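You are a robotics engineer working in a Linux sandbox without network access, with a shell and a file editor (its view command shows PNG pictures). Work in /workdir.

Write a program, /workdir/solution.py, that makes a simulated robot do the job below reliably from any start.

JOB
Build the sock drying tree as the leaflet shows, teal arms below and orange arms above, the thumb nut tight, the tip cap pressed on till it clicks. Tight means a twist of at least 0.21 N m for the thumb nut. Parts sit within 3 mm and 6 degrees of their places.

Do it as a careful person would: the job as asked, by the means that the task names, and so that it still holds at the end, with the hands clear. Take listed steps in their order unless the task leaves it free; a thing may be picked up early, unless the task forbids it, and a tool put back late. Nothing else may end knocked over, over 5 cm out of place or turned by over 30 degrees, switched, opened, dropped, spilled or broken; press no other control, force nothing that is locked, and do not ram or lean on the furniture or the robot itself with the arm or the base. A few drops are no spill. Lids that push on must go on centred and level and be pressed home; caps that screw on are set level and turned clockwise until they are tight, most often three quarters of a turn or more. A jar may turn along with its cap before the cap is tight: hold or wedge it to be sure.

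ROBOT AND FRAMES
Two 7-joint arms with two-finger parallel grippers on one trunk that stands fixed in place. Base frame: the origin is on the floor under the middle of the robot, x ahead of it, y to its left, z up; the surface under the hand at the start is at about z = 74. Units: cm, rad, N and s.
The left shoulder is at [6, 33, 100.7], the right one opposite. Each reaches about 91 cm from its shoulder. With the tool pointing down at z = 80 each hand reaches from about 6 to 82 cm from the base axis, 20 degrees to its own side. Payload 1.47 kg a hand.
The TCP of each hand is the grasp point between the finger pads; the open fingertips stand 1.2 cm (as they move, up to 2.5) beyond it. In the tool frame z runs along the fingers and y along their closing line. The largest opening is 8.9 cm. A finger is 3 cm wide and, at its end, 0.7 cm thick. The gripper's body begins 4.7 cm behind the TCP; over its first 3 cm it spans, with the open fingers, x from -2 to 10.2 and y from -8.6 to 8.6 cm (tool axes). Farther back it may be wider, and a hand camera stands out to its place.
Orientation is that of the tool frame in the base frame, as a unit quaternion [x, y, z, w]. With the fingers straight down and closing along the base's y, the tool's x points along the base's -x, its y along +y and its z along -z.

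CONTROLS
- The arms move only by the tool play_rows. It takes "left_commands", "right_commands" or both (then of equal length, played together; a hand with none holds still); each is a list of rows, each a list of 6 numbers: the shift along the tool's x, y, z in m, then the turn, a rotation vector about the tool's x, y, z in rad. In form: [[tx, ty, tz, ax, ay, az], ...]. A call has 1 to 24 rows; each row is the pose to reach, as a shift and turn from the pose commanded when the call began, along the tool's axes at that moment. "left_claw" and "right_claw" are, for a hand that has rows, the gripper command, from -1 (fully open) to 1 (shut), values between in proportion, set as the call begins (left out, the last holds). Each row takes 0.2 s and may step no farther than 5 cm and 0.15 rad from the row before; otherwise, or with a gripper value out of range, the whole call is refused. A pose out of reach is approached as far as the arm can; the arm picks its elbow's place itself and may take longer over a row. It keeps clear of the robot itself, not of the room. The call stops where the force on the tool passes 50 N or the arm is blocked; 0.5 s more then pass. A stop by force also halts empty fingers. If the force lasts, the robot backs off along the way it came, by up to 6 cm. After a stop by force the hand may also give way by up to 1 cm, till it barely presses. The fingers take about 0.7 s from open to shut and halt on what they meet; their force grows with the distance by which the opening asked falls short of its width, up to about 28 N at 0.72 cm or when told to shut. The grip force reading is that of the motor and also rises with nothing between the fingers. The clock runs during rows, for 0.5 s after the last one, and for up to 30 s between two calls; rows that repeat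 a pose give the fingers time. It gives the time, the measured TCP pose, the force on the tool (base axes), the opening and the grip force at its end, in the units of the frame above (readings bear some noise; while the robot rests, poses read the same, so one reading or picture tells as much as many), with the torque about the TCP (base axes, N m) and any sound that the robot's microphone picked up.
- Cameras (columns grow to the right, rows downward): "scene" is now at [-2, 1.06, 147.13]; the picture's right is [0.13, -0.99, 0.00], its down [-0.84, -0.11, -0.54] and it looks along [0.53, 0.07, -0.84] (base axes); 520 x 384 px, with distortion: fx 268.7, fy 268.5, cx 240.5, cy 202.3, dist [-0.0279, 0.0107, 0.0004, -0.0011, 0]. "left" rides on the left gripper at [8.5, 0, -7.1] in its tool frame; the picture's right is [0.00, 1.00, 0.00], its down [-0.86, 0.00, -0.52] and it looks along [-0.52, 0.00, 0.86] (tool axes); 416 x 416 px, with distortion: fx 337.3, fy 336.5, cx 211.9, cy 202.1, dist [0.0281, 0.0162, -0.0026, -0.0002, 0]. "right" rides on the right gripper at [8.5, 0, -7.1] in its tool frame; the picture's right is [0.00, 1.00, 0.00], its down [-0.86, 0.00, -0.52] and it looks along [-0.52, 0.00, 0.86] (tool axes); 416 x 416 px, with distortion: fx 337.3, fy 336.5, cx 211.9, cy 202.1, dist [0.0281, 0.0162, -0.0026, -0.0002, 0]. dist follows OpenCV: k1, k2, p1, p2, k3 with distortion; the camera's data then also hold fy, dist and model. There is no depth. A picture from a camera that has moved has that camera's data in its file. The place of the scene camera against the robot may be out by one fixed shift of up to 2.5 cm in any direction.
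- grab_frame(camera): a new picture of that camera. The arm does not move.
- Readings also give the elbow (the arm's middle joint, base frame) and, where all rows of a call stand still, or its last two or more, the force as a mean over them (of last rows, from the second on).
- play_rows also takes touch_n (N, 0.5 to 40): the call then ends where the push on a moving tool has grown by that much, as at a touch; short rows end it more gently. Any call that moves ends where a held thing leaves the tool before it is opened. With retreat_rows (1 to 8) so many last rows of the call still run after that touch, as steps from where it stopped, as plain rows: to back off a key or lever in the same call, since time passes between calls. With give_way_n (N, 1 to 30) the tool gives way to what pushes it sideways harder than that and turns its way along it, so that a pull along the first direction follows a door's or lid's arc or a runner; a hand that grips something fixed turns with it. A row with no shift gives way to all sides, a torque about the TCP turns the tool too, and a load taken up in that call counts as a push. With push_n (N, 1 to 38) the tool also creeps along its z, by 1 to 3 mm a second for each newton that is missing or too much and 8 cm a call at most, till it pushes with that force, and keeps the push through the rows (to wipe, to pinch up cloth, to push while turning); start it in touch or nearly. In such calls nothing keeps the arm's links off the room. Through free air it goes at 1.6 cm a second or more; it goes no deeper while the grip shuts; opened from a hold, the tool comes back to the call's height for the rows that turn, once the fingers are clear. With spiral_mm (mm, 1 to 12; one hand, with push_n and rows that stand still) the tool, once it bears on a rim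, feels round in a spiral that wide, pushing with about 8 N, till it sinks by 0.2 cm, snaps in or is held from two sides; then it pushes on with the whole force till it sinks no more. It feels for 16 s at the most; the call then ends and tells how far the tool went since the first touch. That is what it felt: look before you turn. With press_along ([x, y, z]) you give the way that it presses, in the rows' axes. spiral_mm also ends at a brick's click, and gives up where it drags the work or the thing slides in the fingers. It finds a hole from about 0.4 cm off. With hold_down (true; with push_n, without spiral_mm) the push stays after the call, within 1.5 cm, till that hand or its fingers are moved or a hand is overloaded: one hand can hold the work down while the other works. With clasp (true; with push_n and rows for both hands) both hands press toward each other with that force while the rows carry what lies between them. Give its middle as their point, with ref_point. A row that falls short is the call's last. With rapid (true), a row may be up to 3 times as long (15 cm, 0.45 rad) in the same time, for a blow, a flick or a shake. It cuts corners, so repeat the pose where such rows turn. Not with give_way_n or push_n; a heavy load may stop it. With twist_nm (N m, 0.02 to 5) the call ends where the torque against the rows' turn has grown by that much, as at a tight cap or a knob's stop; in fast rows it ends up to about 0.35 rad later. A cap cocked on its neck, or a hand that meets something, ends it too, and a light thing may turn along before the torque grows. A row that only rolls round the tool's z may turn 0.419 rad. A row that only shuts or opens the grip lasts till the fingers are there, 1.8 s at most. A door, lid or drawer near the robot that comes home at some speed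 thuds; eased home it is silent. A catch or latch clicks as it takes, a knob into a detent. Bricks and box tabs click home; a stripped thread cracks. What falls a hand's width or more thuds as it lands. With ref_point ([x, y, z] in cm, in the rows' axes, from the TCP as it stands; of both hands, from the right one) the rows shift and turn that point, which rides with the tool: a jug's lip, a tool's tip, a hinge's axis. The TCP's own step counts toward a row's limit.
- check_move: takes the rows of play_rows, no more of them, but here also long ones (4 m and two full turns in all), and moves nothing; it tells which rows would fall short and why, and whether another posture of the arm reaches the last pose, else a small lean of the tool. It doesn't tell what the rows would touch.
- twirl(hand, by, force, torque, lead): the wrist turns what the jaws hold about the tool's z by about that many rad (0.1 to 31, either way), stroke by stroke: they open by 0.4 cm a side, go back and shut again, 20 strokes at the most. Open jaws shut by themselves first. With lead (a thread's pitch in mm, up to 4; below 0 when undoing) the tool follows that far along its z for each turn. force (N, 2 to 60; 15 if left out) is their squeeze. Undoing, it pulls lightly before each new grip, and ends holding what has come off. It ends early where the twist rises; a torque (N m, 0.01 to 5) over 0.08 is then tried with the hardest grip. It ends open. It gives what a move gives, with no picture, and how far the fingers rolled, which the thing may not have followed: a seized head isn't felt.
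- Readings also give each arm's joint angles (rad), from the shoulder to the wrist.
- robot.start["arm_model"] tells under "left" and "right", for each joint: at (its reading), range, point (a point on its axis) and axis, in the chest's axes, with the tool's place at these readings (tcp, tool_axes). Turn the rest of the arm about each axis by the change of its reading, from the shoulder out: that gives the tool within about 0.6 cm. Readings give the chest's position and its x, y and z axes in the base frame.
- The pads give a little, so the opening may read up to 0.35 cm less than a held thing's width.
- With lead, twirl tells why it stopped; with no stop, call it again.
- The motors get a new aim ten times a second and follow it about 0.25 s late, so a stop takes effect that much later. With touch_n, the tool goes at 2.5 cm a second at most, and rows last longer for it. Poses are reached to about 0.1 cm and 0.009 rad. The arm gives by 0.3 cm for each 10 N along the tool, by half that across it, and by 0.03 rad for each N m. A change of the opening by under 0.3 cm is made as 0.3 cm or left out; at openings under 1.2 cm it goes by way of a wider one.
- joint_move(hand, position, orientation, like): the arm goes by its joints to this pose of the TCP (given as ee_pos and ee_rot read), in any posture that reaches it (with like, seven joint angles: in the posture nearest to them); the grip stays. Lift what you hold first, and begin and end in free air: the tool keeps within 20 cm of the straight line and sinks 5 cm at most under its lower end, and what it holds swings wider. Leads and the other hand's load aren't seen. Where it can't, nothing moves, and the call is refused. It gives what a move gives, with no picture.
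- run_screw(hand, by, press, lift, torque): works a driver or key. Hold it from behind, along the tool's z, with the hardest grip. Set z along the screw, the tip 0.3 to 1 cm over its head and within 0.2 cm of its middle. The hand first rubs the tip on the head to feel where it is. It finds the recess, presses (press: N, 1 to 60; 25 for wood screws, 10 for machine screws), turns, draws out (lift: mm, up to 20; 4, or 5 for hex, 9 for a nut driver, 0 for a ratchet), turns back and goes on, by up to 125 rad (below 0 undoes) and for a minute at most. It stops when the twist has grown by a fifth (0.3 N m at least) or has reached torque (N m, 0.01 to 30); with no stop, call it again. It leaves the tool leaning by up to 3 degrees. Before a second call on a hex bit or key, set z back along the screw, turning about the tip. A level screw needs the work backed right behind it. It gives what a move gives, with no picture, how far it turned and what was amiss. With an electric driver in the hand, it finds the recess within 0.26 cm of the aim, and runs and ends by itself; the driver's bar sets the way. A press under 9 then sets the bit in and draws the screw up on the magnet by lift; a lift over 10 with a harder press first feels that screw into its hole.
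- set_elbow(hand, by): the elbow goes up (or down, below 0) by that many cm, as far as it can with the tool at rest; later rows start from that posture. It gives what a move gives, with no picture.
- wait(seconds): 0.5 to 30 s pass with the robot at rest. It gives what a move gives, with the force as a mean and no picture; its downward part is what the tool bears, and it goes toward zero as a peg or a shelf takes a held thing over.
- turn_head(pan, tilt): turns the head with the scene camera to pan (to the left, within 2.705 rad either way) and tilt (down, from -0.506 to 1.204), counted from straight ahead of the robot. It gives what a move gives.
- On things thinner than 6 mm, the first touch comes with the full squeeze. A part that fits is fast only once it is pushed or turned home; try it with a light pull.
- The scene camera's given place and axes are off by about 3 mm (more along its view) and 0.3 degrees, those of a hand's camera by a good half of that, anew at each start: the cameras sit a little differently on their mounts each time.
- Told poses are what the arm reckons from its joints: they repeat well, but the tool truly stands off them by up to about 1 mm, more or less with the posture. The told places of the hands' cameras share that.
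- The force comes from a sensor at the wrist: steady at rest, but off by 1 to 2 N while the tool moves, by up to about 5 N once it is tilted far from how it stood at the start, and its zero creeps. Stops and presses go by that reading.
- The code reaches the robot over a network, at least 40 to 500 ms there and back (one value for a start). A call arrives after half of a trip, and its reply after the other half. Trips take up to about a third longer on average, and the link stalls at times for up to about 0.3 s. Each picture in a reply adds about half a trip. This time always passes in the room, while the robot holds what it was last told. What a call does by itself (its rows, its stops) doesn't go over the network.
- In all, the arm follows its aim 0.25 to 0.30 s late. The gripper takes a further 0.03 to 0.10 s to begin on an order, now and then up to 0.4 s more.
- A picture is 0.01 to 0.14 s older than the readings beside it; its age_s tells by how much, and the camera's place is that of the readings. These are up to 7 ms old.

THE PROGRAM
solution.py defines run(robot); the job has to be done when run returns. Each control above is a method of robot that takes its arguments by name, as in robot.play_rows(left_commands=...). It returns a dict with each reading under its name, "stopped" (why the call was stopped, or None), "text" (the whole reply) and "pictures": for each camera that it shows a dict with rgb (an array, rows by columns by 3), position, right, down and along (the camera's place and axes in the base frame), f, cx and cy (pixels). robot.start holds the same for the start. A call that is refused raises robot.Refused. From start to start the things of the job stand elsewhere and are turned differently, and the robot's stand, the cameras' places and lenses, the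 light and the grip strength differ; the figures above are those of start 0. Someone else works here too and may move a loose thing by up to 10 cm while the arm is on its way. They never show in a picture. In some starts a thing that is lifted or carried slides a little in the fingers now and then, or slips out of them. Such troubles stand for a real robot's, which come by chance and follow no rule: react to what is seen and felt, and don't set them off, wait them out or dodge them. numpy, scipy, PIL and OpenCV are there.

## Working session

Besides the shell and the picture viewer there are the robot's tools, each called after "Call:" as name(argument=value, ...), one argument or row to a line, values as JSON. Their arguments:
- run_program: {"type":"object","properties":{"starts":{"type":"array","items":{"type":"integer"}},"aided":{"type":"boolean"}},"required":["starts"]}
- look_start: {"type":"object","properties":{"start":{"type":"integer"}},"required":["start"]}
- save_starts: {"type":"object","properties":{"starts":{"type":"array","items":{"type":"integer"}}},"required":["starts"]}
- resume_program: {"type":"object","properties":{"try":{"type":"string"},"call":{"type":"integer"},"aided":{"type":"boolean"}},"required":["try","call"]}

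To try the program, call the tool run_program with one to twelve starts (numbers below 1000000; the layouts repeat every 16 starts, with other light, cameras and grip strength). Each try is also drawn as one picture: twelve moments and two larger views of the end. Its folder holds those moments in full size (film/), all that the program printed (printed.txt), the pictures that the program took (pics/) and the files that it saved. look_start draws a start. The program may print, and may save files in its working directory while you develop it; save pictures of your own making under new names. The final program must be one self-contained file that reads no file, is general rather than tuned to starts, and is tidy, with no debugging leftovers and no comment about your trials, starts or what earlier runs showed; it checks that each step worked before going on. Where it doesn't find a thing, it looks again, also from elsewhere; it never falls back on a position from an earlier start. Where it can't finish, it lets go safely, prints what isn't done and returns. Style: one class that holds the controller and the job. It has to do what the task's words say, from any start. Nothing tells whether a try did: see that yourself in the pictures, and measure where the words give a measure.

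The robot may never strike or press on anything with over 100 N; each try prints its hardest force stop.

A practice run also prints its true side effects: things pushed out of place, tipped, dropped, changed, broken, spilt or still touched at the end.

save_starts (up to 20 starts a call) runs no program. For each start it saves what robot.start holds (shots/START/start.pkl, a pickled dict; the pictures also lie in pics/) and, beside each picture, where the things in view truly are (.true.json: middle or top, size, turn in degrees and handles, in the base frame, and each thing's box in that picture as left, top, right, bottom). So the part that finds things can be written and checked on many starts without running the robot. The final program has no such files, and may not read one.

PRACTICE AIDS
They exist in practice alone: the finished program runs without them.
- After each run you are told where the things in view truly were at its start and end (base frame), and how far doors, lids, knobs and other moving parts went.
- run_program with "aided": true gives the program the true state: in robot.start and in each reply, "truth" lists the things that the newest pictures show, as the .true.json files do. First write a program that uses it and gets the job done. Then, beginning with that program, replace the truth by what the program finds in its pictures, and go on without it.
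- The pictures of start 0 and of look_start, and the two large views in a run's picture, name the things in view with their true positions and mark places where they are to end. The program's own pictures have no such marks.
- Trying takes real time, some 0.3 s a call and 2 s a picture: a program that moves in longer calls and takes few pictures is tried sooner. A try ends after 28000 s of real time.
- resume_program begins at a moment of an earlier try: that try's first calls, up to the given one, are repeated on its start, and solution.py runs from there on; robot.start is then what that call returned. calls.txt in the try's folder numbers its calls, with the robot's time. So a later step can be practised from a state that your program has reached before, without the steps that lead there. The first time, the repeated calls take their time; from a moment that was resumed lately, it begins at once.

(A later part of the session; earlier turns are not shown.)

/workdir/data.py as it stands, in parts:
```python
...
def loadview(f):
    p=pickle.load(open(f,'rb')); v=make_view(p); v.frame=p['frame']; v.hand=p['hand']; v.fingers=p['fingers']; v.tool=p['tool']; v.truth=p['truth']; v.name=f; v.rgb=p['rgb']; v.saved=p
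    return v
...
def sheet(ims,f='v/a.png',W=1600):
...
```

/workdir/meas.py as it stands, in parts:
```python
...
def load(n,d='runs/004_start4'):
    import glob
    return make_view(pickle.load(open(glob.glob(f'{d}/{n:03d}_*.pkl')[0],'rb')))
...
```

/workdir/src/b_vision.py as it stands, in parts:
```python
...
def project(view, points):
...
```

```bash
cd /workdir && cat src/b_vision.py
```

```text
# ------------------------------------------------------------------ vision

def make_view(picture):
    axes = np.array([picture[key] for key in ("right", "down", "along")], float).T
    told = pose(picture["position"], Rotation.from_matrix(axes).as_matrix())
    return Record(told=told, frame=told, focus=np.array([picture["f"], picture.get("fy", picture["f"])]),
                  centre=np.array([picture["cx"], picture["cy"]]), bend=np.array(picture.get("dist", np.zeros(5)), float),
                  image=cv2.GaussianBlur(np.asarray(picture["rgb"], np.float32), (0, 0), 0.6), fingers=[], hand=None)


def project(view, points):
    q = apply(inverse(view.frame), points)
    depth = np.maximum(q[..., 2], 0.5)
    x, y = q[..., 0] / depth, q[..., 1] / depth
    k1, k2, p1, p2, k3 = view.bend
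    r2 = np.minimum(x * x + y * y, 2.0)
    gain = 1 + r2 * (k1 + r2 * (k2 + r2 * k3))
    bent = [x * gain + 2 * p1 * x * y + p2 * (r2 + 2 * x * x), y * gain + 2 * p2 * x * y + p1 * (r2 + 2 * y * y)]
    return np.stack(bent, -1) * view.focus + view.centre


def sight_lines(view, pixels):
    matrix = np.array([[view.focus[0], 0, view.centre[0]], [0, view.focus[1], view.centre[1]], [0, 0, 1]])
    flat = cv2.undistortPoints(np.asarray(pixels, float).reshape(-1, 1, 2), matrix, view.bend)[:, 0]
    return unit(np.hstack([flat, np.ones((len(flat), 1))]) @ view.frame[:3, :3].T)


def on_level(view, pixels, z):
    """The points at height z that the pixels show."""
    lines, eye = sight_lines(view, pixels), view.frame[:3, 3]
    return eye + lines * (z - eye[2]) / np.minimum(lines[:, 2:], -1e-3)


def inside(view, pixels, border=0):
    return ((pixels > border) & (pixels < np.array(view.image.shape[1::-1]) - 1 - border)).all(-1)


def sample(image, pixels):
    pixels = pixels.astype(np.float32)
    return cv2.remap(image, pixels[..., 0], pixels[..., 1], cv2.INTER_CUBIC, borderMode=cv2.BORDER_REPLICATE)


def contour(shape, eye):
    """The shape's edges and limbs that the eye sees: points, tangents, outward normals, and which are outline."""
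    p, tangent, a, b, bevel = np.split(shape.edges, [3, 6, 9, 12], axis=1)
    sight = unit(eye - p)
    facing_a, facing_b = (a * sight).sum(1), (b * sight).sum(1)
    outline = facing_a * facing_b < 0
    normal = unit(np.cross(tangent, sight))
    normal *= np.where((normal * np.where(outline[:, None], a + b, b)).sum(1) < 0, -1, 1)[:, None]
    p = p + bevel * np.where(outline[:, None], normal, unit(a + b))
    keep = outline | ((facing_a > 0.1) & (facing_b > 0.1) & (bevel[:, 0] == 0))
    pieces = [[column[keep] for column in (p, tangent, normal, outline, unit(a + b))]]
    r, z, nr, nz = shape.profile.T
    cosine = (r * nr + (z - eye[2]) * nz) / (nr * max(math.hypot(eye[0], eye[1]), 1e-6))
    ok = np.abs(cosine) < 1
    for sign in (-1, 1):
        angle = math.atan2(eye[1], eye[0]) + sign * np.arccos(cosine[ok])
        out = np.stack([np.cos(angle), np.sin(angle), 0 * angle], 1)
        q, m = out * r[ok, None] + Z * z[ok, None], out * nr[ok, None] + Z * nz[ok, None]
        pieces.append([q, unit(np.cross(m, eye - q)), m, np.ones(len(q), bool), m])
    p, tangent, normal, outline, lift = (np.concatenate(column) for column in zip(*pieces))
    seen = ~hidden(p + 0.06 * lift, eye, shape.solids)
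    return p[seen], tangent[seen], normal[seen], outline[seen]


def expected_edges(view, shape, t, screens):
    """Where the picture should show the edges of the shape at pose t."""
    eye = view.frame[:3, 3]
    p, tangent, out, outline = contour(shape, apply(inverse(t), eye))
    pixels = project(view, apply(t, p))
    along = unit(project(view, apply(t, p + 0.01 * tangent)) - pixels)
    normal = along[:, ::-1] * [1, -1]
    normal *= np.sign(((project(view, apply(t, p + 0.01 * out)) - pixels) * normal).sum(1))[:, None]
    ok = inside(view, pixels, 4)
    ok[ok] = ~hidden(apply(t, p[ok]), eye, [*view.fingers, *screens])
    return Record(points=p[ok], pixels=pixels[ok], along=along[ok], normal=normal[ok], outline=outline[ok])


def find_edges(view, shape, t, reach, screens):
    """Adds to the expected edges how far off, in pixels, the picture's edges lie, and how clear they are."""
    e = expected_edges(view, shape, t, screens)
    e.offset = e.weight = np.zeros(0)
    if len(e.points):
        s = np.arange(-reach - 1, reach + 1.1, 0.5)
        line = e.pixels[:, None] + s[None, :, None] * e.normal[:, None]
        profile = sum(sample(view.image, line + k * e.along[:, None]) for k in (-1, 0, 1)) / 3
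        slope = np.linalg.norm(profile[:, 2:] - profile[:, :-2], axis=2)
        peaks = (slope[:, 1:-1] >= slope[:, 2:]) & (slope[:, 1:-1] > slope[:, :-2])
        score = peaks * slope[:, 1:-1] * np.exp(-(s[2:-2] / reach) ** 2)
        k, rows = score.argmax(1) + 1, np.arange(len(score))
        before, top, after = slope[rows, k - 1], slope[rows, k], slope[rows, k + 1]
        e.weight = np.clip((top - 2) / 8, 0, 1) * (score.max(1) > 0)
        e.offset = np.where(e.weight > 0, s[k + 1] + 0.25 * (before - after) / np.minimum(before - 2 * top + after, -1e-9), 0)
    return e


def fit(views, shape, guess, spread, reaches=(6, 4, 3, 2, 1.5), screens=(), mount_spread=(1e-6, 1e-6), about=None):
    """Fits the shape's edges to the views.

    spread tells how far the guess may be off (cm, degrees), along and about its own axes or those of the pose about.
    mount_spread tells the same of the views' camera on its mount, which is then fitted too.
    """
    spread = np.concatenate([spread[:3], np.radians(spread[3:]), [mount_spread[0]] * 3, [math.radians(mount_spread[1])] * 3,
                             [0.025] * 3 * len(views)])
    about = guess if about is None else about
    x, frames, local = np.zeros(len(spread)), [v.frame for v in views], np.linalg.solve(about, guess)
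    for reach in reaches:
        axes = about @ step_pose(x[:6])
        t = axes @ local
        rows, found = [], []
        for k, (view, frame) in enumerate(zip(views, frames)):
            shift = slice(12 + 3 * k, 15 + 3 * k)
            view.frame = pose(x[shift]) @ frame @ step_pose(x[6:12])
            e = find_edges(view, shape, t, reach, screens)
            world = apply(t, e.points)
            slope = np.stack([((project(view, world + 0.01 * axis) - e.pixels) * e.normal).sum(1) / 0.01 for axis in (X, Y, Z)], 1)
            own, seen = slope @ axes[:3, :3], slope @ view.frame[:3, :3]
            row = np.zeros((len(world), len(x)))
            row[:, :12] = np.hstack([own, np.cross(apply(local, e.points), own), -seen,
                                     -np.cross(apply(inverse(view.frame), world), seen)])
            row[:, shift] = -slope
            rows.append(row)
            found.append(e)
            view.frame = frame
        jacobian = np.vstack(rows)
        offset, weight = (np.concatenate([getattr(e, key) for e in found]) for key in ("offset", "weight"))
        change = np.zeros(len(x))
        for scale in (reach / 1.5, reach / 3, reach / 5, reach / 5):
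            trust = weight / (1 + ((offset - jacobian @ change) / scale) ** 2) / max(0.6, reach / 3) ** 2
            normal = jacobian.T @ (jacobian * trust[:, None]) + np.diag(spread ** -2)
            change = np.linalg.solve(normal, jacobian.T @ (trust * offset) - x / spread ** 2)
        x += change
    agree = (weight > 0.15) & (np.abs(offset - jacobian @ change) < 0.7)
    return Record(pose=about @ step_pose(x[:6]) @ local, mount=step_pose(x[6:12]), count=len(agree),
                  match=agree.sum() / max(len(agree), 1), error=np.sqrt(np.diag(np.linalg.inv(normal))[:6]))


def best_fit(views, shape, guesses, spread, screens=(), about=None):
    """The best of the fits that start from the few most promising guesses."""
    def promise(t):
        edges = [find_edges(view, shape, t, 5, screens) for view in views]
        return sum((e.weight / (1 + (e.offset / 2.5) ** 2)).sum() for e in edges) / (10 + sum(len(e.weight) for e in edges))

    starts = [guesses[0], *sorted(guesses[1:], key=promise)[-4:]]
    results = [fit(views, shape, t, spread, (8, 6, 4, 3, 2, 1.5), screens, about=about) for t in starts]
    return max(results, key=lambda result: result.match + 0.04 * (result is results[0]))


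def find_foot(view):
    """The rough place of the foot, a grey disc on the wooden board, or None."""
    xs, ys = np.arange(15, 80, 0.5), np.arange(-45, 45, 0.5)
    grid = np.stack([*np.meshgrid(xs, ys, indexing="ij"), np.full((len(xs), len(ys)), BOARD_TOP + 1.5)], -1)
    pixels = project(view, grid)
    colour = np.log(sample(view.image, pixels).clip(0) + 5)
    warmth = (colour[..., 0] - colour[..., 2]) * inside(view, pixels)
    radius = np.hypot(*np.mgrid[-13:13.1:0.5, -13:13.1:0.5])
    disc, around = radius < 8, (radius > 9) & (radius < 12.5)
    score = cv2.filter2D(warmth, -1, around / around.sum() - disc / disc.sum(), borderType=cv2.BORDER_REPLICATE)
    best = np.unravel_index(score.argmax(), score.shape)
    return np.array([*grid[best][:2], BOARD_TOP]) if score[best] > 0.25 else None


# Each tint is a stretch in the plane of log(red / green) and log(blue / green).
TINTS = {"teal": ((-1.4, 0.0), (-0.36, 0.03)), "table": ((-0.33, -0.14), (-0.2, -0.2)), "neutral": ((-0.05, 0.08), (0.05, -0.07)),
         "wood": ((0.05, -0.3), (0.34, -0.5)), "orange": ((0.52, -0.5), (0.7, -1.2)), "yellow": ((0.18, -0.8), (0.27, -1.4))}
CUBE = np.array(list(itertools.product((-1, 1), repeat=3)))
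CAN = np.array([[math.cos(a), math.sin(a), z] for a in np.arange(20) * math.pi / 10 for z in (-1, 1)])


def sort_colours(view, white):
    """Gives the view a mask for each colour."""
    colour = np.log((cv2.GaussianBlur(view.image, (0, 0), 0.6) + 1) / (white + 1)).astype(np.float32)
    tint, light = colour[..., [0, 2]] - colour[..., 1:2], colour.mean(-1)
    distances = []
    for a, b in np.array(list(TINTS.values()), np.float32):
        along = (((tint - a) @ (b - a)) / ((b - a) @ (b - a))).clip(0, 1)
        distances.append(((tint - a - along[..., None] * (b - a)) ** 2).sum(-1))
    nearest = np.argmin(distances, 0)
    view.masks = {name: nearest == k for k, name in enumerate(TINTS)}
    neutral = view.masks["neutral"]
    view.masks.update(white=neutral & (light > -1.1), grey=neutral & (light > -1.5), black=neutral & (light < -0.55))


def silhouette(view, solids, grow=0.0):
    mask = np.zeros(view.image.shape[:2], np.uint8)
    for s in solids:
        pixels = project(view, apply(s.frame, (CAN if s.round else CUBE) * (s.half + grow)))
        cv2.fillConvexPoly(mask, cv2.convexHull(np.round(pixels * 8).astype(np.int32)), 1, shift=3)
    return mask > 0


def evidence(view, colour, screens):
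    """An image that is 1 where the colour shows, -1 where another does, and 0 where known things stand."""
    return np.where(view.masks[colour], 1, -1).astype(np.int8) * ~silhouette(view, [*view.fingers, *screens], 0.15)


def votes(views, images, points):
    """The sum of the evidence for each point, and the number of views that see it."""
    total, count = np.zeros((2, *points.shape[:-1]), np.float32)
    for view, image in zip(views, images):
        pixels = project(view, points)
        ok = inside(view, pixels)
        column, row = np.round(pixels[ok]).astype(int).T
        total[ok] += image[row, column]
        count[ok] += image[row, column] != 0
    return total, count


def coverage(views, images, shape, t):
    """How much of the shape's outline is filled with its colour, how much is seen (cm2), and how much colour lies around."""
    filled = seen = spilt = around = 1e-6
    for view, image in zip(views, images):
        area = (np.linalg.norm(t[:3, 3] - view.frame[:3, 3]) / view.focus[0]) ** 2
        solids = placed(shape.solids, t)
        body, whole = silhouette(view, solids[:2], -0.06), silhouette(view, solids, 0.15)
        rim, clips = image[silhouette(view, solids[:2], 0.6) & ~whole], image[whole & ~body]
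        filled += area * ((image[body] > 0).sum() + 0.25 * (clips > 0).sum())
        seen += area * ((image[body] != 0).sum() + 0.1 * (clips != 0).sum())
        spilt, around = spilt + area * (rim > 0).sum(), around + area * (rim != 0).sum()
    return filled / seen, seen, spilt / around


def floor_plan(views, images, low, high, floor):
    """Seen from above between two corners: the places, and how surely the colour stands on the floor at each."""
    xs, ys, zs = np.arange(low[0], high[0], 0.4), np.arange(low[1], high[1], 0.4), floor + np.arange(0.5, 5.6, 0.6)
    grid = np.stack(np.meshgrid(xs, ys, zs, indexing="ij"), -1).astype(np.float32)
    total, count = votes(views, images, grid)
    return grid[:, :, 0, :2], (total / (count + 0.6)).max(2).clip(0)


def footprints(places, plan, length, width, count):
    """The likeliest middles and headings of a bar in the plan, or of a disc if it has no length."""
    reach = round((max(length, width) / 2 + 1.2) / 0.4)
    u, v = np.mgrid[-reach:reach + 1, -reach:reach + 1] * 0.4
    headings, scores = np.arange(0, 180, 5 if length else 180), []
    for a in np.radians(headings):
        along, across = np.abs(u * math.cos(a) + v * math.sin(a)), np.abs(v * math.cos(a) - u * math.sin(a))
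        outside = np.maximum(along - length / 2, across - width / 2) if length else np.hypot(u, v) - width / 2
        body, rim = (0.5 - outside / 0.4).clip(0, 1), (outside > 0.4) & (outside < 1.2)
        scores.append(cv2.filter2D(plan, -1, body / body.sum() - 0.8 * rim / rim.sum(), borderType=cv2.BORDER_CONSTANT))
    best, heading, found = np.max(scores, 0), headings[np.argmax(scores, 0)], []
    while len(found) < count and best.max() > 0.15:
        cell = np.unravel_index(best.argmax(), best.shape)
        found.append((places[cell], heading[cell]))
        best[np.linalg.norm(places - places[cell], axis=2) < 2.0] = 0
    return found


def look_alikes(shape):
    """Turns of the shape that leave its outline much the same."""
    if shape.kind == "arm":
        middle = pose([shape.length / 2 - 0.38, 0, 0.4])
        return [middle @ spin(Z, a) @ spin(X, b) @ inverse(middle) for a in (0, 180) for b in (0, 90, 180, 270)]
    if shape.kind == "hub":
        return [spin(Z, a) for a in range(0, 90, 15)]
    if shape.kind == "cap":
        return [np.eye(4), spin(X, 180)] + [spin(Z, a) @ spin(X, 90) for a in range(0, 360, 45)]
    return [np.eye(4)]


def resting_poses(shape, floor, places, plan):
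    """For each likely place in the plan, the poses in which the shape may rest there."""
    if shape.kind == "arm":
        ways = [pose([0.38 - shape.length / 2, 0, -0.4]) @ change for change in look_alikes(shape)]
        for place, heading in footprints(places, plan, shape.length, 1.1, 3):
            yield [pose([*place, z], turn(Z, heading) @ turn(Y, pitch)) @ way
                   for z in floor + np.arange(0.5, 5.6, 0.4) for pitch in range(-21, 22, 7) for way in ways]
        return
    leans = [np.eye(3)] + [turn(turn(Z, a) @ X, lean) for lean in (14, 25, 37) for a in range(0, 360, 45)]
    for place, _ in footprints(places, plan, 0, shape.width, 3):
        yield [pose([*place, floor + z + shape.height / 2], lean) for z in (0, 0.7, 1.2, 2.0, 2.8)
               for lean in (leans if shape.height < 2 else leans[:1])]
    if shape.height > 1:
        for place, heading in footprints(places, plan, shape.height, shape.width, 2):
            yield [pose([*place, floor + z + shape.width / 2], turn(Z, heading) @ turn(Y, 90)) for z in (0, 1.2, 2.4)]


def likelihood(views, images, shape, t, ground):
    """Near 1 if the shape at pose t matches its colour in the views and rests on the ground."""
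    filled, seen, spilt = coverage(views, images, shape, t)
    gap = clearance(moved(shape.balls, t), ground)
    sunk, afloat, overturned = np.clip(-gap - 0.3, 0, 0.8), np.clip(gap - 0.3, 0, 0.5), t[2, 2] < -0.7
    return (filled - spilt) * min(1, seen / 2) - 0.5 * sunk - 0.3 * afloat - 0.08 * overturned


def best_views(views, images, points, count=5):
    """The few views that show the points best, from different sides."""
    total = [votes([view], [image], points)[1].mean() for view, image in zip(views, images)]
    lines = np.array([view.frame[:3, 3] - points.mean(0) for view in views])
    worth, chosen = np.array(total) / np.linalg.norm(lines, axis=1), []
    while len(chosen) < count and worth.max() > 0:
        chosen.append(worth.argmax())
        worth = worth * np.linalg.norm(unit(lines) - unit(lines[chosen[-1]]), axis=1).clip(0, 0.6)
    return [views[k] for k in chosen], [images[k] for k in chosen]


def search(views, shape, low, high, floor, screens, ground):
    """The best fit of the shape between two corners and just over the floor's height, or None if nothing looks like it."""
    all_images = [evidence(view, shape.colour, screens) for view in views]
    core, found = shape.balls[shape.balls[:, 3] > 0.8 * shape.balls[:, 3].max(), :3], []

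    def judge(guess, spread, reaches):
        result = fit(near, shape, guess, spread, reaches, screens)
        result.score = likelihood(near, images, shape, result.pose, ground) + 0.5 * result.match
        return result

    for guesses in resting_poses(shape, floor, *floor_plan(views, all_images, low, high, floor)):
        total, count = votes(views, all_images, np.array([apply(t, core) for t in guesses]))
        guesses = [guesses[k] for k in np.argsort(-total.sum(1) / (count.sum(1) + len(core)))[:50]]
        near, images = best_views(views, all_images, apply(guesses[0], core))
        if not near:
            continue
        guesses.sort(key=lambda t: -likelihood(near, images, shape, t, ground))
        starts = guesses[:2] + [t for t in guesses[2:] if t[2, 2] > 0.999][:1]
        rough = max((judge(t, [0.5, 0.5, 0.5, 6, 6, 6], (7, 5, 3, 2)) for t in starts), key=lambda r: r.score)
        if rough.score > 0.4:
            found += [judge(rough.pose @ change, [0.3, 0.3, 0.3, 6, 6, 10], (4, 3, 2, 1.5)) for change in look_alikes(shape)]
        if any(result.score > 1.2 for result in found):
            break
    return max((result for result in found if result.score > 0.8), key=lambda r: r.score, default=None)


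def find_leaflet(views, foot, screens):
    """The leaflet's pose, found by where it covers the table behind the board."""
    images = [evidence(view, "table", screens) for view in views]
    heights, widths = np.arange(2, 16, 2), np.linspace(-20, 20, 15)
    within, without = ([[0, y, -rim] for y in widths] + [[0, side * (21 + rim), z] for side in (1, -1) for z in heights] for rim in (-1, 1))
    points = apply(LEAFLET.lean, within + without)
    guesses = [pose([foot[0] + x, foot[1] + y, TABLE_TOP + 0.48], turn(Z, a))
               for x in range(17, 29) for y in range(-18, 19) for a in range(-12, 13, 3)]
    total = votes(views, images, np.array([apply(t, points) for t in guesses]))[0]
    guess = guesses[(total[:, len(within):].sum(1) - total[:, :len(within)].sum(1)).argmax()]
    return fit(views, LEAFLET, guess, [1, 1, 0.05, 0.05, 0.05, 2], (10, 6, 4, 2), screens).pose


def tray_white(views, stand):
    """The colour in which these views show the foot's grey tray."""
    points = apply(stand, [turn(Z, a) @ [5, 0, 1] for a in range(0, 360, 10)])
    colours = [sample(view.image, pixels[None])[0][inside(view, pixels)] for view in views for pixels in [project(view, points)]]
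    return np.median(np.vstack(colours), 0)
```

```bash
cd /workdir && ls runs/026_start19 | grep -v pkl; cut -c1-230 runs/026_start19/log.txt | grep -v "^ [0-9/]* \(grip\|stand\) " | head -170
```

```text
calls.txt
film
film.png
log.txt
pics
printed.txt
solution.py
state_1.pk
state_10.pk
state_11.pk
state_12.pk
state_13.pk
state_14.pk
state_15.pk
state_16.pk
state_2.pk
state_3.pk
state_4.pk
state_5.pk
state_6.pk
state_7.pk
state_8.pk
state_9.pk
   PLAY failed right 50 stopped in row 7 (right hand): the arm was blocked (forearm on something outside); the commanded pose is now the measured one [ 35.39 -32.8  108.07] gap 8.88
 121/23 pick name=long spacer hand=left at=[61.17 5.38 77.87] grasp=[0 0 4.03] tilt=0 cost=0.43
   PLAY failed right 56 stopped in row 4 (right hand): the arm was blocked; the commanded pose is now the measured one [ 34.06 -37.19 108.71] gap 8.88
 206/24 spiral got=[-0.09 -0.14 -9.9] why=None
 222/24 sink caught=4.15 depth=12.90 first=3.97 got=[-0.06 -0.06 -12.9] force=[-3.1 -1.8 1]
   heard: thud 71
 228/24 confirm step=[-0.03 0.05 -0.29 0.68 -2.3 0] match=0.88 count=78 filled=1.03
    long spacer [44.7   8.24 81.9 ] yaw 120.0 tilt 2.4 | truth ([44.8, 8.1, 81.9], -29.0, 0)
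== 1 t=160.7 calls=74
   PLAY failed right 75 stopped in row 4 (right hand): the arm was blocked; the commanded pose is now the measured one [ 31.37 -43.3  109.63] gap 8.88
 238/25 pick name=teal hub hand=left at=[35.37 45.17 76.04] grasp=[0 0 1.72] tilt=0 cost=1.48
 305/25 spiral got=[-0.11 -0.04 -8.15] why=None
 312/25 sink caught=4.15 depth=7.50 first=4.11 got=[-0.07 0.04 -7.88] force=[-2.4 -0.8 -1.1]
 318/26 confirm step=[-0.05 -0.07 -0.27 0.12 -0.43 -0.08] match=0.95 count=142 filled=0.87
    teal hub [44.81  8.23 86.46] yaw 89.9 tilt 0.4 | truth ([44.8, 8.2, 86.5], 90.0, 0)
== 2 t=212.5 calls=97
 332/28 pick name=thumb nut hand=right at=[42.78 -3.24 75.99] grasp=[0 0 2.27] tilt=0 cost=2.92
 358/28 put down name=thumb nut at=[32.78 -4.76 76.21]
 369/29 pick name=tip cap hand=left at=[30.97 12.98 76.33] grasp=[0 0 1.9] tilt=0 cost=1.42
 399/30 put down name=tip cap at=[32.69 21.23 76.47]
 408/30 pick name=teal arm hand=left at=[45.88 33.27 79.06] grasp=[5 0 1.29] tilt=0 cost=1.65
 494/31 spiral got=[0.5 -0.31 -1.08] why=ft hand): it sank and bears again, or is held from two sides; the comm
 501/31 sink caught=1.00 depth=2.00 first=0.13 got=[0.49 -0.16 -1.25] force=[2.7 0.2 -0.9]
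 519/31 sink caught=1.00 depth=2.00 first=1.20 got=[0.02 0.02 -1.95] force=[0.3 -0.2 2.1]
 524/31 confirm step=[0.3 -0.06 0.05 0.2 7.93 -0.19] match=0.99 count=100 filled=1.01
    teal arm [52.91  8.21 85.86] yaw -0.2 tilt 7.9 | truth ([52.8, 8.3, 85.8], 0.0, 6)
== 3 t=349.6 calls=164
 535/32 pick name=teal arm hand=left at=[36.9 33.29 79.04] grasp=[5 0 1.29] tilt=0 cost=1.72
 575/33 sink caught=1.00 depth=2.00 first=1.19 got=[-0.02 -0.03 -1.96] force=[-0.2 0 0.1]
 581/33 confirm step=[0.22 0.16 0.06 -0.3 6.08 -0.24] match=0.94 count=100 filled=1.01
    teal arm [44.86  0.13 86.07] yaw -90.3 tilt 6.1 | truth ([44.8, 0.2, 85.9], -90.0, 6)
== 4 t=394.6 calls=186
 593/34 pick name=teal arm hand=left at=[32.36 33.26 79.03] grasp=[5 0 1.29] tilt=0 cost=1.84
 629/34 sink caught=1.00 depth=2.00 first=1.18 got=[0.02 -0.06 -1.98] force=[-0.2 0.1 0.9]
 635/35 confirm step=[0.03 -0.13 0.05 0.32 5.38 0] match=0.99 count=100 filled=1.01
    teal arm [44.86 16.27 86.13] yaw 90.0 tilt 5.4 | truth ([44.8, 16.3, 86.2], 90.0, 4)
== 5 t=434.6 calls=207
 647/36 pick name=teal arm hand=left at=[51.51 48.27 78.09] grasp=[3.23 0 1.26] tilt=15 cost=1.78
 695/37 sink caught=1.00 depth=2.00 first=1.24 got=[-0.01 -0.01 -1.98] force=[-0.3 0.7 0.2]
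 703/37 confirm step=[-0.01 0.13 0 -0.28 5.13 -0.1] match=0.95 count=86 filled=1.01
    teal arm [36.79  8.17 86.11] yaw 179.9 tilt 5.1 | truth ([36.8, 8.2, 86.2], -180.0, 3)
== 6 t=484.4 calls=230
 709/37 arm match=0.73 side=-0.02 step=[0.09 -0.04 0.1 1.2 3.47 0.3]
 709/37 arm match=0.82 side=-0.03 step=[0.06 -0.02 0.1 0.11 3.1 -0.1]
 709/37 arm match=0.90 side=0.00 step=[0.18 0.02 0.08 -0.7 3.8 -0.15]
 709/37 arm match=0.80 side=-0.05 step=[0.29 -0 -0.01 -0.98 5.05 -0.5]
 723/38 pick name=lock disc hand=right at=[54.27 -16.23 76.36] grasp=[0 0 1.56] tilt=0 cost=0.93
 784/39 spiral got=[-0.06 -0.1 -7.5] why=ght hand): it sank and bears again, or is held from two sides; the com
 790/39 sink caught=4.15 depth=6.90 first=4.05 got=[-0.03 -0.05 -7.04] force=[-2.2 -2.5 -0.5]
 797/39 confirm step=[-0.11 0.04 -0.13 -0.2 -0.26 0] match=0.88 count=74 filled=0.96
    lock disc [44.83  8.22 88.66] yaw 165.0 tilt 0.3 | truth ([44.9, 8.2, 88.6], 75.0, 0)
== 7 t=546.3 calls=259
 804/40 pick name=short spacer hand=right at=[51.78 -7.24 77.81] grasp=[0 0 2.78] tilt=0 cost=0.35
 868/40 spiral got=[-0.09 -0.16 -8.77] why=None
 878/40 sink caught=4.15 depth=10.50 first=4.00 got=[-0.12 -0.12 -9.53] force=[-0.9 -0.8 0.5]
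 947/41 spiral got=[0.01 -0.17 -8.51] why=None
 960/41 sink caught=4.15 depth=10.20 first=4.00 got=[0.02 -0.16 -10.22] force=[-2 -5 2.4]
 968/41 confirm step=[-0.1 -0.1 0 0.32 0.11 0] match=0.95 count=75 filled=1.01
    short spacer [44.86  8.22 91.59] yaw 105.0 tilt 0.3 | truth ([44.9, 8.2, 91.4], -120.0, 0)
== 8 t=614.9 calls=288
 976/41 review name=thumb nut filled=0.03 seen=2.79
 1036/50 pick name=orange hub hand=right at=[54.02 -29 76.24] grasp=[0 0 1.56] tilt=0 cost=0.76
 1093/50 spiral got=[0.25 0.09 -6.48] why=ght hand): it sank and bears again, or is held from two sides; the com
 1099/50 sink caught=4.15 depth=6.55 first=4.01 got=[0.1 0.01 -6.49] force=[3.1 1.6 1.6]
 1106/50 confirm step=[0.02 -0.17 0.14 0.36 0.34 0] match=0.72 count=137 filled=0.90
    orange hub [44.91  8.31 95.02] yaw 90.0 tilt 0.5 | truth ([44.8, 8.2, 94.6], -90.0, 0)
== 9 t=723.9 calls=338
 1115/51 pick name=orange arm hand=right at=[45.74 -15.3 79.05] grasp=[3.5 0 1.29] tilt=0 cost=1.27
 1162/52 sink caught=1.00 depth=2.00 first=1.20 got=[-0.01 -0.01 -2.04] force=[-0.2 -0.1 0.4]
 1167/52 confirm step=[0.1 -0.02 -0.06 0.06 5.82 0.07] match=0.95 count=96 filled=1.00
    orange arm [49.37 12.91 94.23] yaw 45.1 tilt 5.8 | truth ([49.4, 12.9, 94.0], 45.0, 7)
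== 10 t=767.5 calls=361
 1173/52 review name=thumb nut filled=0.37 seen=11.19
   PLAY failed right 366 stopped in row 20 (right hand): the arm was blocked (forearm on something outside); the commanded pose is now the measured one [ 32.24 -42.63 108.47] gap 8.88
 1223/61 no plan name=orange arm at=[33.95 -18.46 78.5] axis=[-0.01 -0.03 1]
 1224/62 pick name=orange arm hand=right at=[33.95 -18.46 78.5] grasp=[10 0 1.29] tilt=0 cost=2.76
   PLAY failed right 399 stopped in row 10 (right hand): the held thing left the tool; the commanded pose is now the measured one [ 38.18 -19.56  88.87] gap 0.0
   heard: thud 399
 1244/62 dropped name=orange arm at=[38.18 -19.56 88.87]
 1253/62 review name=orange arm filled=0.08 seen=2.67
   PLAY failed right 406 stopped in row 16 (right hand): the arm was blocked (forearm on something outside); the commanded pose is now the measured one [ 37.62 -37.47 105.82] gap 8.88
 1306/71 pick name=orange arm hand=right at=[47.02 -22.15 78.45] grasp=[3 0 2.29] tilt=0 cost=1.97
 1363/71 sink caught=1.00 depth=2.00 first=1.32 got=[0 -0.03 -2.01] force=[0.3 -0.2 0.7]
 1370/71 confirm step=[0.13 0.01 0.05 -0.05 8.56 0.13] match=1.00 count=80 filled=1.00
    orange arm [40.12 12.88 94.13] yaw 135.1 tilt 8.6 | truth ([40.1, 12.8, 94.2], 135.0, 6)
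== 11 t=951.3 calls=448
 1377/72 pick name=orange arm hand=right at=[34.85 -26.17 78.41] grasp=[3 0 1.29] tilt=0 cost=1.13
 1408/72 sink caught=1.00 depth=2.00 first=1.19 got=[0.04 -0.03 -2] force=[-0.1 0.1 1.1]
 1416/73 confirm step=[0.13 0.05 0.01 -0.69 5.18 0.56] match=0.99 count=96 filled=0.83
    orange arm [49.46  3.68 94.35] yaw -44.5 tilt 5.2 | truth ([49.5, 3.6, 94.4], -44.0, 3)
== 12 t=983.4 calls=467
 1427/75 no plan name=orange arm at=[37.46 -16.98 78.45] axis=[0.02 -0.24 0.97]
 1441/79 pick name=orange arm hand=right at=[37.49 -17.02 78.46] grasp=[3 0 2.29] tilt=0 cost=2.62
 1520/80 spiral got=[-0.04 -0.31 -1.83] why=ght hand): it sank and bears again, or is held from two sides; the com
 1532/80 sink caught=1.00 depth=2.00 first=0.55 got=[-0.06 -0.26 -1.83] force=[-1.3 -1.3 1]
 1539/80 confirm step=[-0.02 0.08 0.01 -0.05 2.84 -0.02] match=0.96 count=81 filled=0.86
    orange arm [40.2   3.64 94.53] yaw -135.0 tilt 2.8 | truth ([40.3, 3.6, 94.4], -135.0, 3)
== 13 t=1038.9 calls=493
 1612/117 arm match=0.90 side=0.00 step=[0.08 -0.03 -0 -0.52 2.29 0.38]
 1612/117 arm match=0.90 side=0.02 step=[0.02 0.03 -0 0.71 2.28 -0.1]
 1612/117 arm match=0.88 side=0.03 step=[0.22 0.01 -0.03 -0.19 3.36 0.24]
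 1612/117 arm match=0.93 side=0.09 step=[0.13 0.07 -0.01 0.57 3.41 0.25]
 1624/118 pick name=lock disc hand=left at=[54.38 32.73 76.37] grasp=[0 0 1.56] tilt=0 cost=0.99
 1668/119 sink caught=3.76 depth=4.01 first=3.98 got=[-0.07 0.01 -4.02] force=[0 -0.4 0.5]
 1674/119 confirm step=[-0.06 -0.04 -0.21 0.37 -0.07 -0] match=0.90 count=90 filled=0.98
    lock disc [44.8   8.25 96.73] yaw 120.0 tilt 0.4 | truth ([44.8, 8.3, 96.7], 30.0, 0)
== 14 t=1140.4 calls=529
 1690/120 pick name=thumb nut hand=right at=[32.82 -4.66 75.99] grasp=[0 0 2.27] tilt=0 cost=2.94
 1773/121 spiral got=[-0.02 -0.11 -2.98] why=ght hand): it sank and bears again, or is held from two sides; the com
 1777/121 sink caught=1.60 depth=2.77 first=1.12 got=[-0.03 -0.12 -2.98] force=[0 -1.6 -2.7]
 1818/121 stroke left=0.70 twist=0.04 force=[0.5 -0.4 0.6] why=None
 1853/121 stroke left=0.60 twist=0.04 force=[0.3 -0.4 0.3] why=None
 1882/121 stroke left=0.50 twist=0.06 force=[0.3 -3.1 0.4] why=None
 1914/121 stroke left=0.40 twist=0.05 force=[0.3 0.3 0.3] why=None
 1941/121 stroke left=0.29 twist=0.06 force=[-0.4 -2.6 0.1] why=None
 1968/121 stroke left=0.19 twist=0.01 force=[0 -0.2 0.6] why=None
 2009/121 stroke left=0.09 twist=0.07 force=[-0.7 -2.2 0.7] why=None
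 2035/121 stroke left=0.02 twist=-0.10 force=[-0.7 -1.2 0.8] why=ght hand): the torque grew by the amount asked; the commanded pose is 
 2082/121 twirl why=st rose to the torque asked for
 2123/121 twists twists=[0 0.25 0.21 0.18 0.11 0.06 -0.01 0.23 0.33] zero=0.04
 2129/121 confirm step=[-0.04 0.01 -0.3 0.56 0.65 -0] match=0.72 count=54 filled=0.91
    thumb nut [44.77  8.31 97.59] yaw -135.0 tilt 0.9 | truth ([44.8, 8.3, 97.6], 121.0, 0)
== 15 t=1307.1 calls=600
 2146/122 pick name=tip cap hand=left at=[32.76 21.32 76.37] grasp=[0 0 1.9] tilt=0 cost=1.44
 2165/124 pick name=tip cap hand=left at=[32.76 21.35 76.37] grasp=[0 0 1.9] tilt=0 cost=1.36
   PLAY failed left 621 stopped in row 5 (left hand): the held thing left the tool; the commanded pose is now the measured one [32.77 21.48 82.71] gap 0.0
 2176/124 dropped name=tip cap at=[32.77 21.48 82.71]
 2186/125 pick name=tip cap hand=left at=[32.69 21.32 76.35] grasp=[0 0 1.9] tilt=0 cost=1.21
 2212/125 sink caught=1.20 depth=1.61 first=1.44 got=[-0.02 -0.05 -1.61] force=[0.3 -0.9 -0.1]
 2229/125 push force=[-1.2 0.2 12.6] at=[44.96 8.3 103.32] clicks=0
   heard: snap 648
 2238/125 push force=[-1.4 -1 17.8] at=[44.89 8.32 103.2] clicks=1
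 2253/125 confirm step=[0.07 0.01 -0.34 -0.2 -0.69 -0] match=1.00 count=23 filled=0.80
    tip cap [44.81  8.3  99.65] yaw -0.0 tilt 0.7 | truth ([44.8, 8.3, 99.7], 177.0, 0)
== 16 t=1427.9 calls=652
 2262/127 follow match=0.84 step=[0.18 0.03 -0.05 -0.01 -0.01 0.01]
   long spacer [-0.12 -0.12 81.9 ] -29.0 0
   teal hub [-0.12 -0.02 86.5 ] 90.0 0
   teal clip arm [-0.12  8.08 86.5 ] 90.0 0
   teal clip arm [-0.12 -8.12 86.4 ] -90.0 0
   teal clip arm [-8.12 -0.02 86.4 ] -180.0 0
   teal clip arm [ 7.98 -0.12 86.4 ] -1.0 0
   lock disc [-0.12  0.08 96.6 ] 20.0 0
   short spacer [-0.02 -0.02 91.3 ] -121.0 0
   orange hub [-0.12 -0.02 94.6 ] -91.0 0
   orange clip arm [ 4.48 -4.82 94.5 ] -46.0 0
   orange clip arm [-5.02 -4.32 94.5 ] -140.0 0
   orange clip arm [-4.42  4.88 94.5 ] 131.0 0
   orange clip arm [ 4.68  4.48 94.5 ] 43.0 0
   lock disc [-0.02 -0.02 88.5 ] 75.0 0
   thumb nut [-0.12 -0.02 97.6 ] 122.0 0
   yellow tip cap [-0.12 -0.02 99.7 ] 177.0 0
```

```bash
cd /workdir && ls runs/026_start19/film | head -20; cat runs/026_start19/printed.txt | tail -20; sed -n '48,58p' runs/026_start19/calls.txt | cut -c1-250
```

```text
00_0s.png
01_31s.png
02_100s.png
03_153s.png
04_222s.png
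05_310s.png
06_495s.png
07_688s.png
08_847s.png
09_990s.png
10_1245s.png
11_1445s.png
The tree is built.
 real 2268 cpu 127 twist 0.33
48 76.9 s play_rows
49 77.0 s grab_frame
50 100.3 s play_rows
51 105.5 s play_rows
52 106.6 s play_rows
53 106.7 s grab_frame
54 110.9 s play_rows
55 111.0 s grab_frame
56 113.8 s play_rows
57 115.4 s play_rows
58 120.5 s play_rows
```

View /workdir/runs/026_start19/film.png

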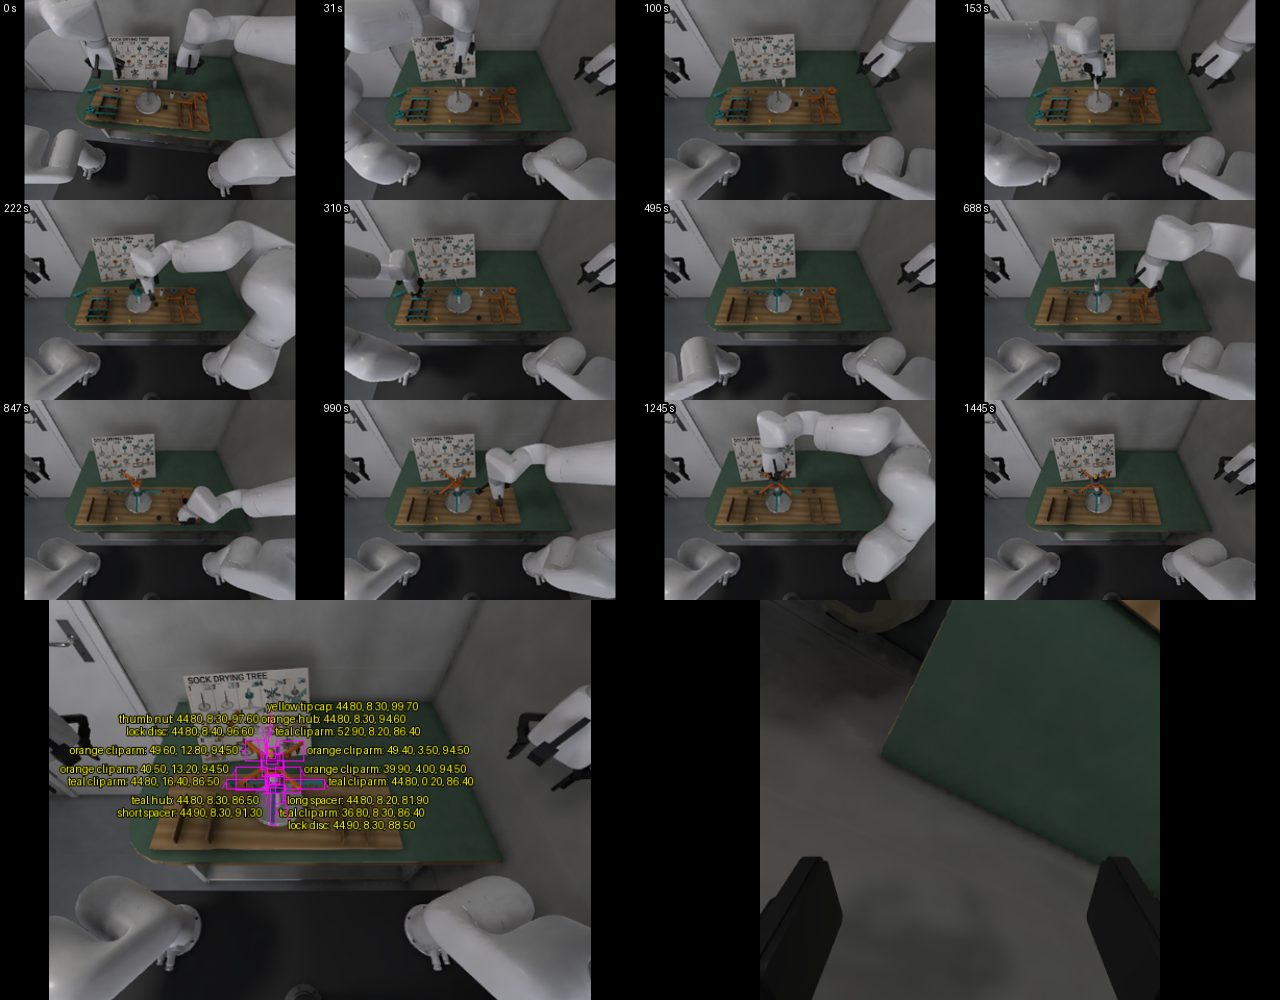

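```bash
cd /workdir && cat data.py | head -60; grep -h "PLAY failed" runs/026_start1[67]/log.txt runs/026_start23/log.txt | cut -c1-220; ls runs/026_start19/*scene*.pkl runs/026_start16/*scene*.pkl; python3 - <<'E'
import json,glob
for n in range(16):
    T=json.load(open(f'shots/{n}/pics/000_scene.true.json'))
    T=T if isinstance(T,list) else T.get('things',T)
    for t in T:
        if 'board' in t['name'] or 'foot' in t['name']: print(n,t['name'],t.get('centre') or t.get('middle'),t.get('yaw'),end=' | ')
    print()
E
```

```text
from core import *
import pickle,glob,json
np.set_printoptions(suppress=True,precision=2,linewidth=220)
def loadview(f):
    p=pickle.load(open(f,'rb')); v=make_view(p); v.frame=p['frame']; v.hand=p['hand']; v.fingers=p['fingers']; v.tool=p['tool']; v.truth=p['truth']; v.name=f; v.rgb=p['rgb']; v.saved=p
    return v
def survey(n):
    d=glob.glob(f'runs/*_start{n}')[0]; cal=pickle.load(open(d+'/cal.pk','rb'))
    vs=[loadview(f) for f in sorted(glob.glob(d+'/*.pkl'))]
    for v in vs:
        if v.hand: v.frame=v.told@cal['err'][v.hand]
    return vs,cal,json.load(open(f'shots/{n%16}/pics/000_scene.true.json'))['things']
def sheet(ims,f='v/a.png',W=1600):
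    rows=[];cur=[];w=0
    for i in ims:
        if w+i.shape[1]>W and cur: rows.append(cur);cur=[];w=0
        cur.append(i);w+=i.shape[1]
    rows.append(cur); out=[]
    for r in rows:
        H=max(i.shape[0] for i in r); out.append(np.hstack([np.pad(i,((0,H-i.shape[0]),(0,0),(0,0))) for i in r]))
    W=max(a.shape[1] for a in out)
    cv2.imwrite(f,np.vstack([np.pad(a,((0,0),(0,W-a.shape[1]),(0,0))) for a in out]))
def overlay(view,items,sc=3,pad=15,crop=True,gamma=.75):
    px=[expected_edges(view,s,t,()).pixels for s,t in items]; allp=np.vstack(px) if px else np.zeros((0,2))
    H,W=view.image.shape[:2]
    if crop and len(allp): lo=np.clip(allp.min(0)-pad,0,[W,H]).astype(int);hi=np.clip(allp.max(0)+pad,0,[W,H]).astype(int)
    else: lo=np.array([0,0]);hi=np.array([W,H])
    im=(255*(view.rgb[lo[1]:hi[1],lo[0]:hi[0],::-1]/255)**gamma).astype(np.uint8)
    im=cv2.resize(im,None,fx=sc,fy=sc,interpolation=cv2.INTER_CUBIC)
    for q in allp:
        c=(q-lo+0.5)*sc-0.5; cv2.circle(im,(int(c[0]*16),int(c[1]*16)),10,(0,0,255),-1,cv2.LINE_AA,4)
    return np.ascontiguousarray(im[::-1,::-1]) if view.hand else im
   PLAY failed right 48 stopped in row 7 (right hand): the arm was blocked; the commanded pose is now the measured one [ 33.59 -30.93 107.85] gap 8.89
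   PLAY failed right 53 stopped in row 2 (right hand): the arm was blocked (forearm on something outside); the commanded pose is now the measured one [ 33.45 -32.06 107.95] gap 8.89
   PLAY failed right 72 stopped in row 3 (right hand): the arm was blocked; the commanded pose is now the measured one [ 33.03 -35.85 108.75] gap 8.89
   PLAY failed right 78 stopped in row 5 (right hand): the arm was blocked; the commanded pose is now the measured one [ 30.77 -43.93 109.82] gap 8.89
   PLAY failed right 133 stopped in row 20 (right hand): the arm was blocked (forearm on something outside); the commanded pose is now the measured one [ 34.24 -27.54 112.97] gap 3.19
   PLAY failed right 138 stopped in row 3 (right hand): the arm was blocked (forearm on something outside); the commanded pose is now the measured one [ 34.2  -29.04 113.  ] gap 3.19
   PLAY failed right 156 stopped in row 3 (right hand): the arm was blocked (forearm on something outside); the commanded pose is now the measured one [ 34.1  -30.63 113.01] gap 3.19
   PLAY failed right 163 stopped in row 3 (right hand): the arm was blocked (forearm on something outside); the commanded pose is now the measured one [ 33.86 -32.37 112.8 ] gap 3.19
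   PLAY failed right 183 stopped in row 3 (right hand): the arm was blocked (forearm on something outside); the commanded pose is now the measured one [ 33.68 -33.79 112.68] gap 3.19
   PLAY failed left 184 short [ 17.56  31.09 101.32] gap 8.89
   PLAY failed left 185 short [ 17.58  31.06 101.35] gap 8.89
   PLAY failed left 186 short [ 17.58  31.06 101.35] gap 8.89
   PLAY failed left 187 short [ 17.58  31.06 101.35] gap 8.89
   PLAY failed left 188 short [ 17.58  31.06 101.35] gap 8.89
   PLAY failed left 189 short [ 17.58  31.06 101.35] gap 8.89
   PLAY failed left 190 short [ 17.58  31.06 101.35] gap 8.89
   PLAY failed left 191 short [ 17.58  31.06 101.35] gap 8.89
   PLAY failed left 192 short [ 17.58  31.06 101.35] gap 8.89
   PLAY failed right 197 stopped in row 3 (right hand): the arm was blocked (forearm on something outside); the commanded pose is now the measured one [ 33.3  -35.96 112.39] gap 3.19
   PLAY failed right 216 stopped in row 3 (right hand): the arm was blocked (forearm on something outside); the commanded pose is now the measured one [ 32.66 -38.33 111.91] gap 3.19
   PLAY failed right 222 stopped in row 2 (right hand): the arm was blocked; the commanded pose is now the measured one [ 32.56 -38.76 111.79] gap 3.19
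   PLAY failed right 246 stopped in row 3 (right hand): the arm was blocked; the commanded pose is now the measured one [ 31.89 -41.13 111.32] gap 3.19
   PLAY failed right 251 stopped in row 3 (right hand): the arm was blocked (forearm on something outside); the commanded pose is now the measured one [ 31.37 -42.01 110.7 ] gap 3.19
   PLAY failed right 502 short [ 29.13 -45.85 109.95] gap 8.89
   PLAY failed right 51 stopped in row 7 (right hand): the arm was blocked; the commanded pose is now the measured one [ 35.49 -33.01 107.98] gap 8.89
   PLAY failed right 56 stopped in row 3 (right hand): the arm was blocked; the commanded pose is now the measured one [ 34.3  -36.97 108.71] gap 8.89
   PLAY failed right 75 stopped in row 4 (right hand): the arm was blocked; the commanded pose is now the measured one [ 31.94 -42.44 109.53] gap 8.89
   PLAY failed right 80 stopped in row 3 (right hand): the arm was blocked; the commanded pose is now the measured one [ 31.33 -43.2  109.47] gap 8.89
   PLAY failed left 217 stopped in row 4 (left hand): the held thing left the tool; the commanded pose is now the measured one [ 46.25  12.16 107.2 ] gap 0.0
runs/026_start16/000_scene.pkl
runs/026_start19/000_scene.pkl
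```

```bash
cd /workdir && for n in 16 17 23; do echo == $n; grep -c "blocked" runs/026_start$n/log.txt; done; python3 - <<'E'
import json,pickle,glob
from data import *
for n in (16,17,19,23):
    for k in (1,2):
        _,d=pickle.load(open(f'runs/026_start{n}/state_{k}.pk','rb'))
        r=d['reply']; print(n,k,'stand',d['stand'][:3,3],'R elbow',r['right_elbow'],r['right_joint angles'],r['right_ee_pos'],'L elbow',r['left_elbow'])
print(d['model']['right'])
print(json.load(open('shots/3/pics/000_scene.true.json')).keys())
for n in range(16):
    T=json.load(open(f'shots/{n}/pics/000_scene.true.json'))['things']
    D=[t['centre'] for t in T if 'disc' in t['name']]
    print(n,np.mean(D,0)[:2]-[9.45,0])
E
```

```text
== 16
0
== 17
14
== 23
4
16 1 stand [44.8   3.26 75.26] R elbow [-10.61, -44.09, 122.8] [0.456, -0.883, -0.539, 2.222, -0.412, 1.714, -2.065] [30.0, -46.04, 110.02] L elbow [11.21, 29.21, 129.8]
16 2 stand [44.8   3.26 75.26] R elbow [-10.61, -44.09, 122.8] [0.456, -0.883, -0.539, 2.222, -0.412, 1.714, -2.065] [30.0, -46.04, 110.02] L elbow [11.8, 29.01, 129.6]
17 1 stand [39.84  8.25 75.4 ] R elbow [-4.09, -50.4, 122.69] [0.906, -0.887, -0.559, 2.288, -0.363, 1.628, -1.637] [33.44, -32.07, 107.96] L elbow [31.0, 24.5, 114.4]
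17 2 stand [39.84  8.25 75.4 ] R elbow [-8.8, -49.4, 120.7] [0.703, -0.977, -0.599, 2.218, -0.49, 1.777, -1.874] [30.8, -43.9, 109.86] L elbow [11.91, 25.1, 128.8]
19 1 stand [44.74  8.29 75.48] R elbow [-5.09, -49.21, 122.99] [0.82, -0.864, -0.595, 2.231, -0.408, 1.674, -1.782] [34.05, -37.16, 108.72] L elbow [8.99, 31.2, 130.3]
19 2 stand [44.74  8.29 75.48] R elbow [-9.81, -48.3, 120.79] [0.635, -0.972, -0.6, 2.21, -0.501, 1.784, -1.943] [30.0, -45.98, 109.98] L elbow [9.61, 31.01, 130.2]
23 1 stand [44.81  8.29 75.2 ] R elbow [-5.09, -49.39, 123.01] [0.826, -0.867, -0.602, 2.231, -0.403, 1.662, -1.766] [34.3, -36.98, 108.7] L elbow [9.0, 31.4, 130.31]
23 2 stand [44.81  8.29 75.2 ] R elbow [-8.5, -48.3, 121.71] [0.674, -0.932, -0.588, 2.225, -0.461, 1.745, -1.908] [31.33, -43.21, 109.47] L elbow [9.39, 31.19, 130.21]
{'at': [0.64699, -0.20909, 0.02775, 2.00661, 0.00367, 1.34338, -2.46912], 'range': [[-3.05433, 3.05433], [-2.02458, 2.05949], [-3.05433, 3.05433], [-0.05236, 3.15905], [-3.05433, 3.05433], [-1.65806, 3.10669], [-3.05433, 3.05433]], 'point': [[6.0, -33.0, 0.0], [6.0, -33.0, 0.0], [1.15, -36.67, 28.66], [5.16, -33.46, 29.75], [32.59, -11.54, 29.6], [32.59, -11.54, 29.6], [38.55, -6.81, 19.91]], 'axis': [[0.0, 0.0, 1.0], [-0.6029, 0.7979, 0.0], [-0.1656, -0.1251, 0.9782], [-0.6242, 0.7812, -0.0057], [0.7621, 0.6072, -0.2248], [-0.6236, 0.7818, -0.0021], [0.0019, -0.0012, -1.0]], 'slides': [False, False, False, False, False, False, False], 'tcp': [38.58, -6.83, 4.93], 'tool_axes': [[-1.0, -0.0008, -0.0019], [-0.0008, 1.0, -0.0012], [0.0019, -0.0012, -1.0]]}
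dict_keys(['time_s', 'things'])
0 [44.85  3.2 ]
1 [39.85  8.2 ]
2 [49.85  8.2 ]
3 [44.85  8.2 ]
4 [49.85 -1.8 ]
5 [49.85 -1.8 ]
6 [39.85  3.2 ]
7 [44.85  8.2 ]
8 [39.85  3.2 ]
9 [49.85  3.2 ]
10 [39.85  3.2 ]
11 [49.85  8.2 ]
12 [44.85  8.2 ]
13 [39.85 -6.8 ]
14 [44.85  8.2 ]
15 [39.85 -1.8 ]
```

```bash
cd /workdir && python3 - <<'E'
from data import *
ims=[]
for n in (16,19):
    v=loadview(f'runs/026_start{n}/000_scene.pkl')
    im=(255*(v.rgb[:,:,::-1]/255)**.6).astype(np.uint8); im=cv2.resize(im,None,fx=1.5,fy=1.5,interpolation=cv2.INTER_CUBIC)
    _,d=pickle.load(open(f'runs/026_start{n}/state_1.pk','rb')); s=d['board'][:3,3]
    for y in (-60,-70,-80,40,50):
        p=project(v,np.array([[s[0]+x,s[1]+y,74] for x in np.arange(-20,50,5)]))*1.5
        for q in p: cv2.circle(im,tuple(q.astype(int)),1,(0,0,255),-1)
        cv2.putText(im,str(y),tuple(p[0].astype(int)+[-10,14]),0,.4,(0,255,255))
    for x in (30,40,50):
        p=project(v,np.array([[s[0]+x,s[1]+y,74] for y in np.arange(-60,50,5)]))*1.5
        for q in p: cv2.circle(im,tuple(q.astype(int)),1,(255,0,0),-1)
    ims.append(im)
sheet(ims)
E
```

```text
(no output)
```

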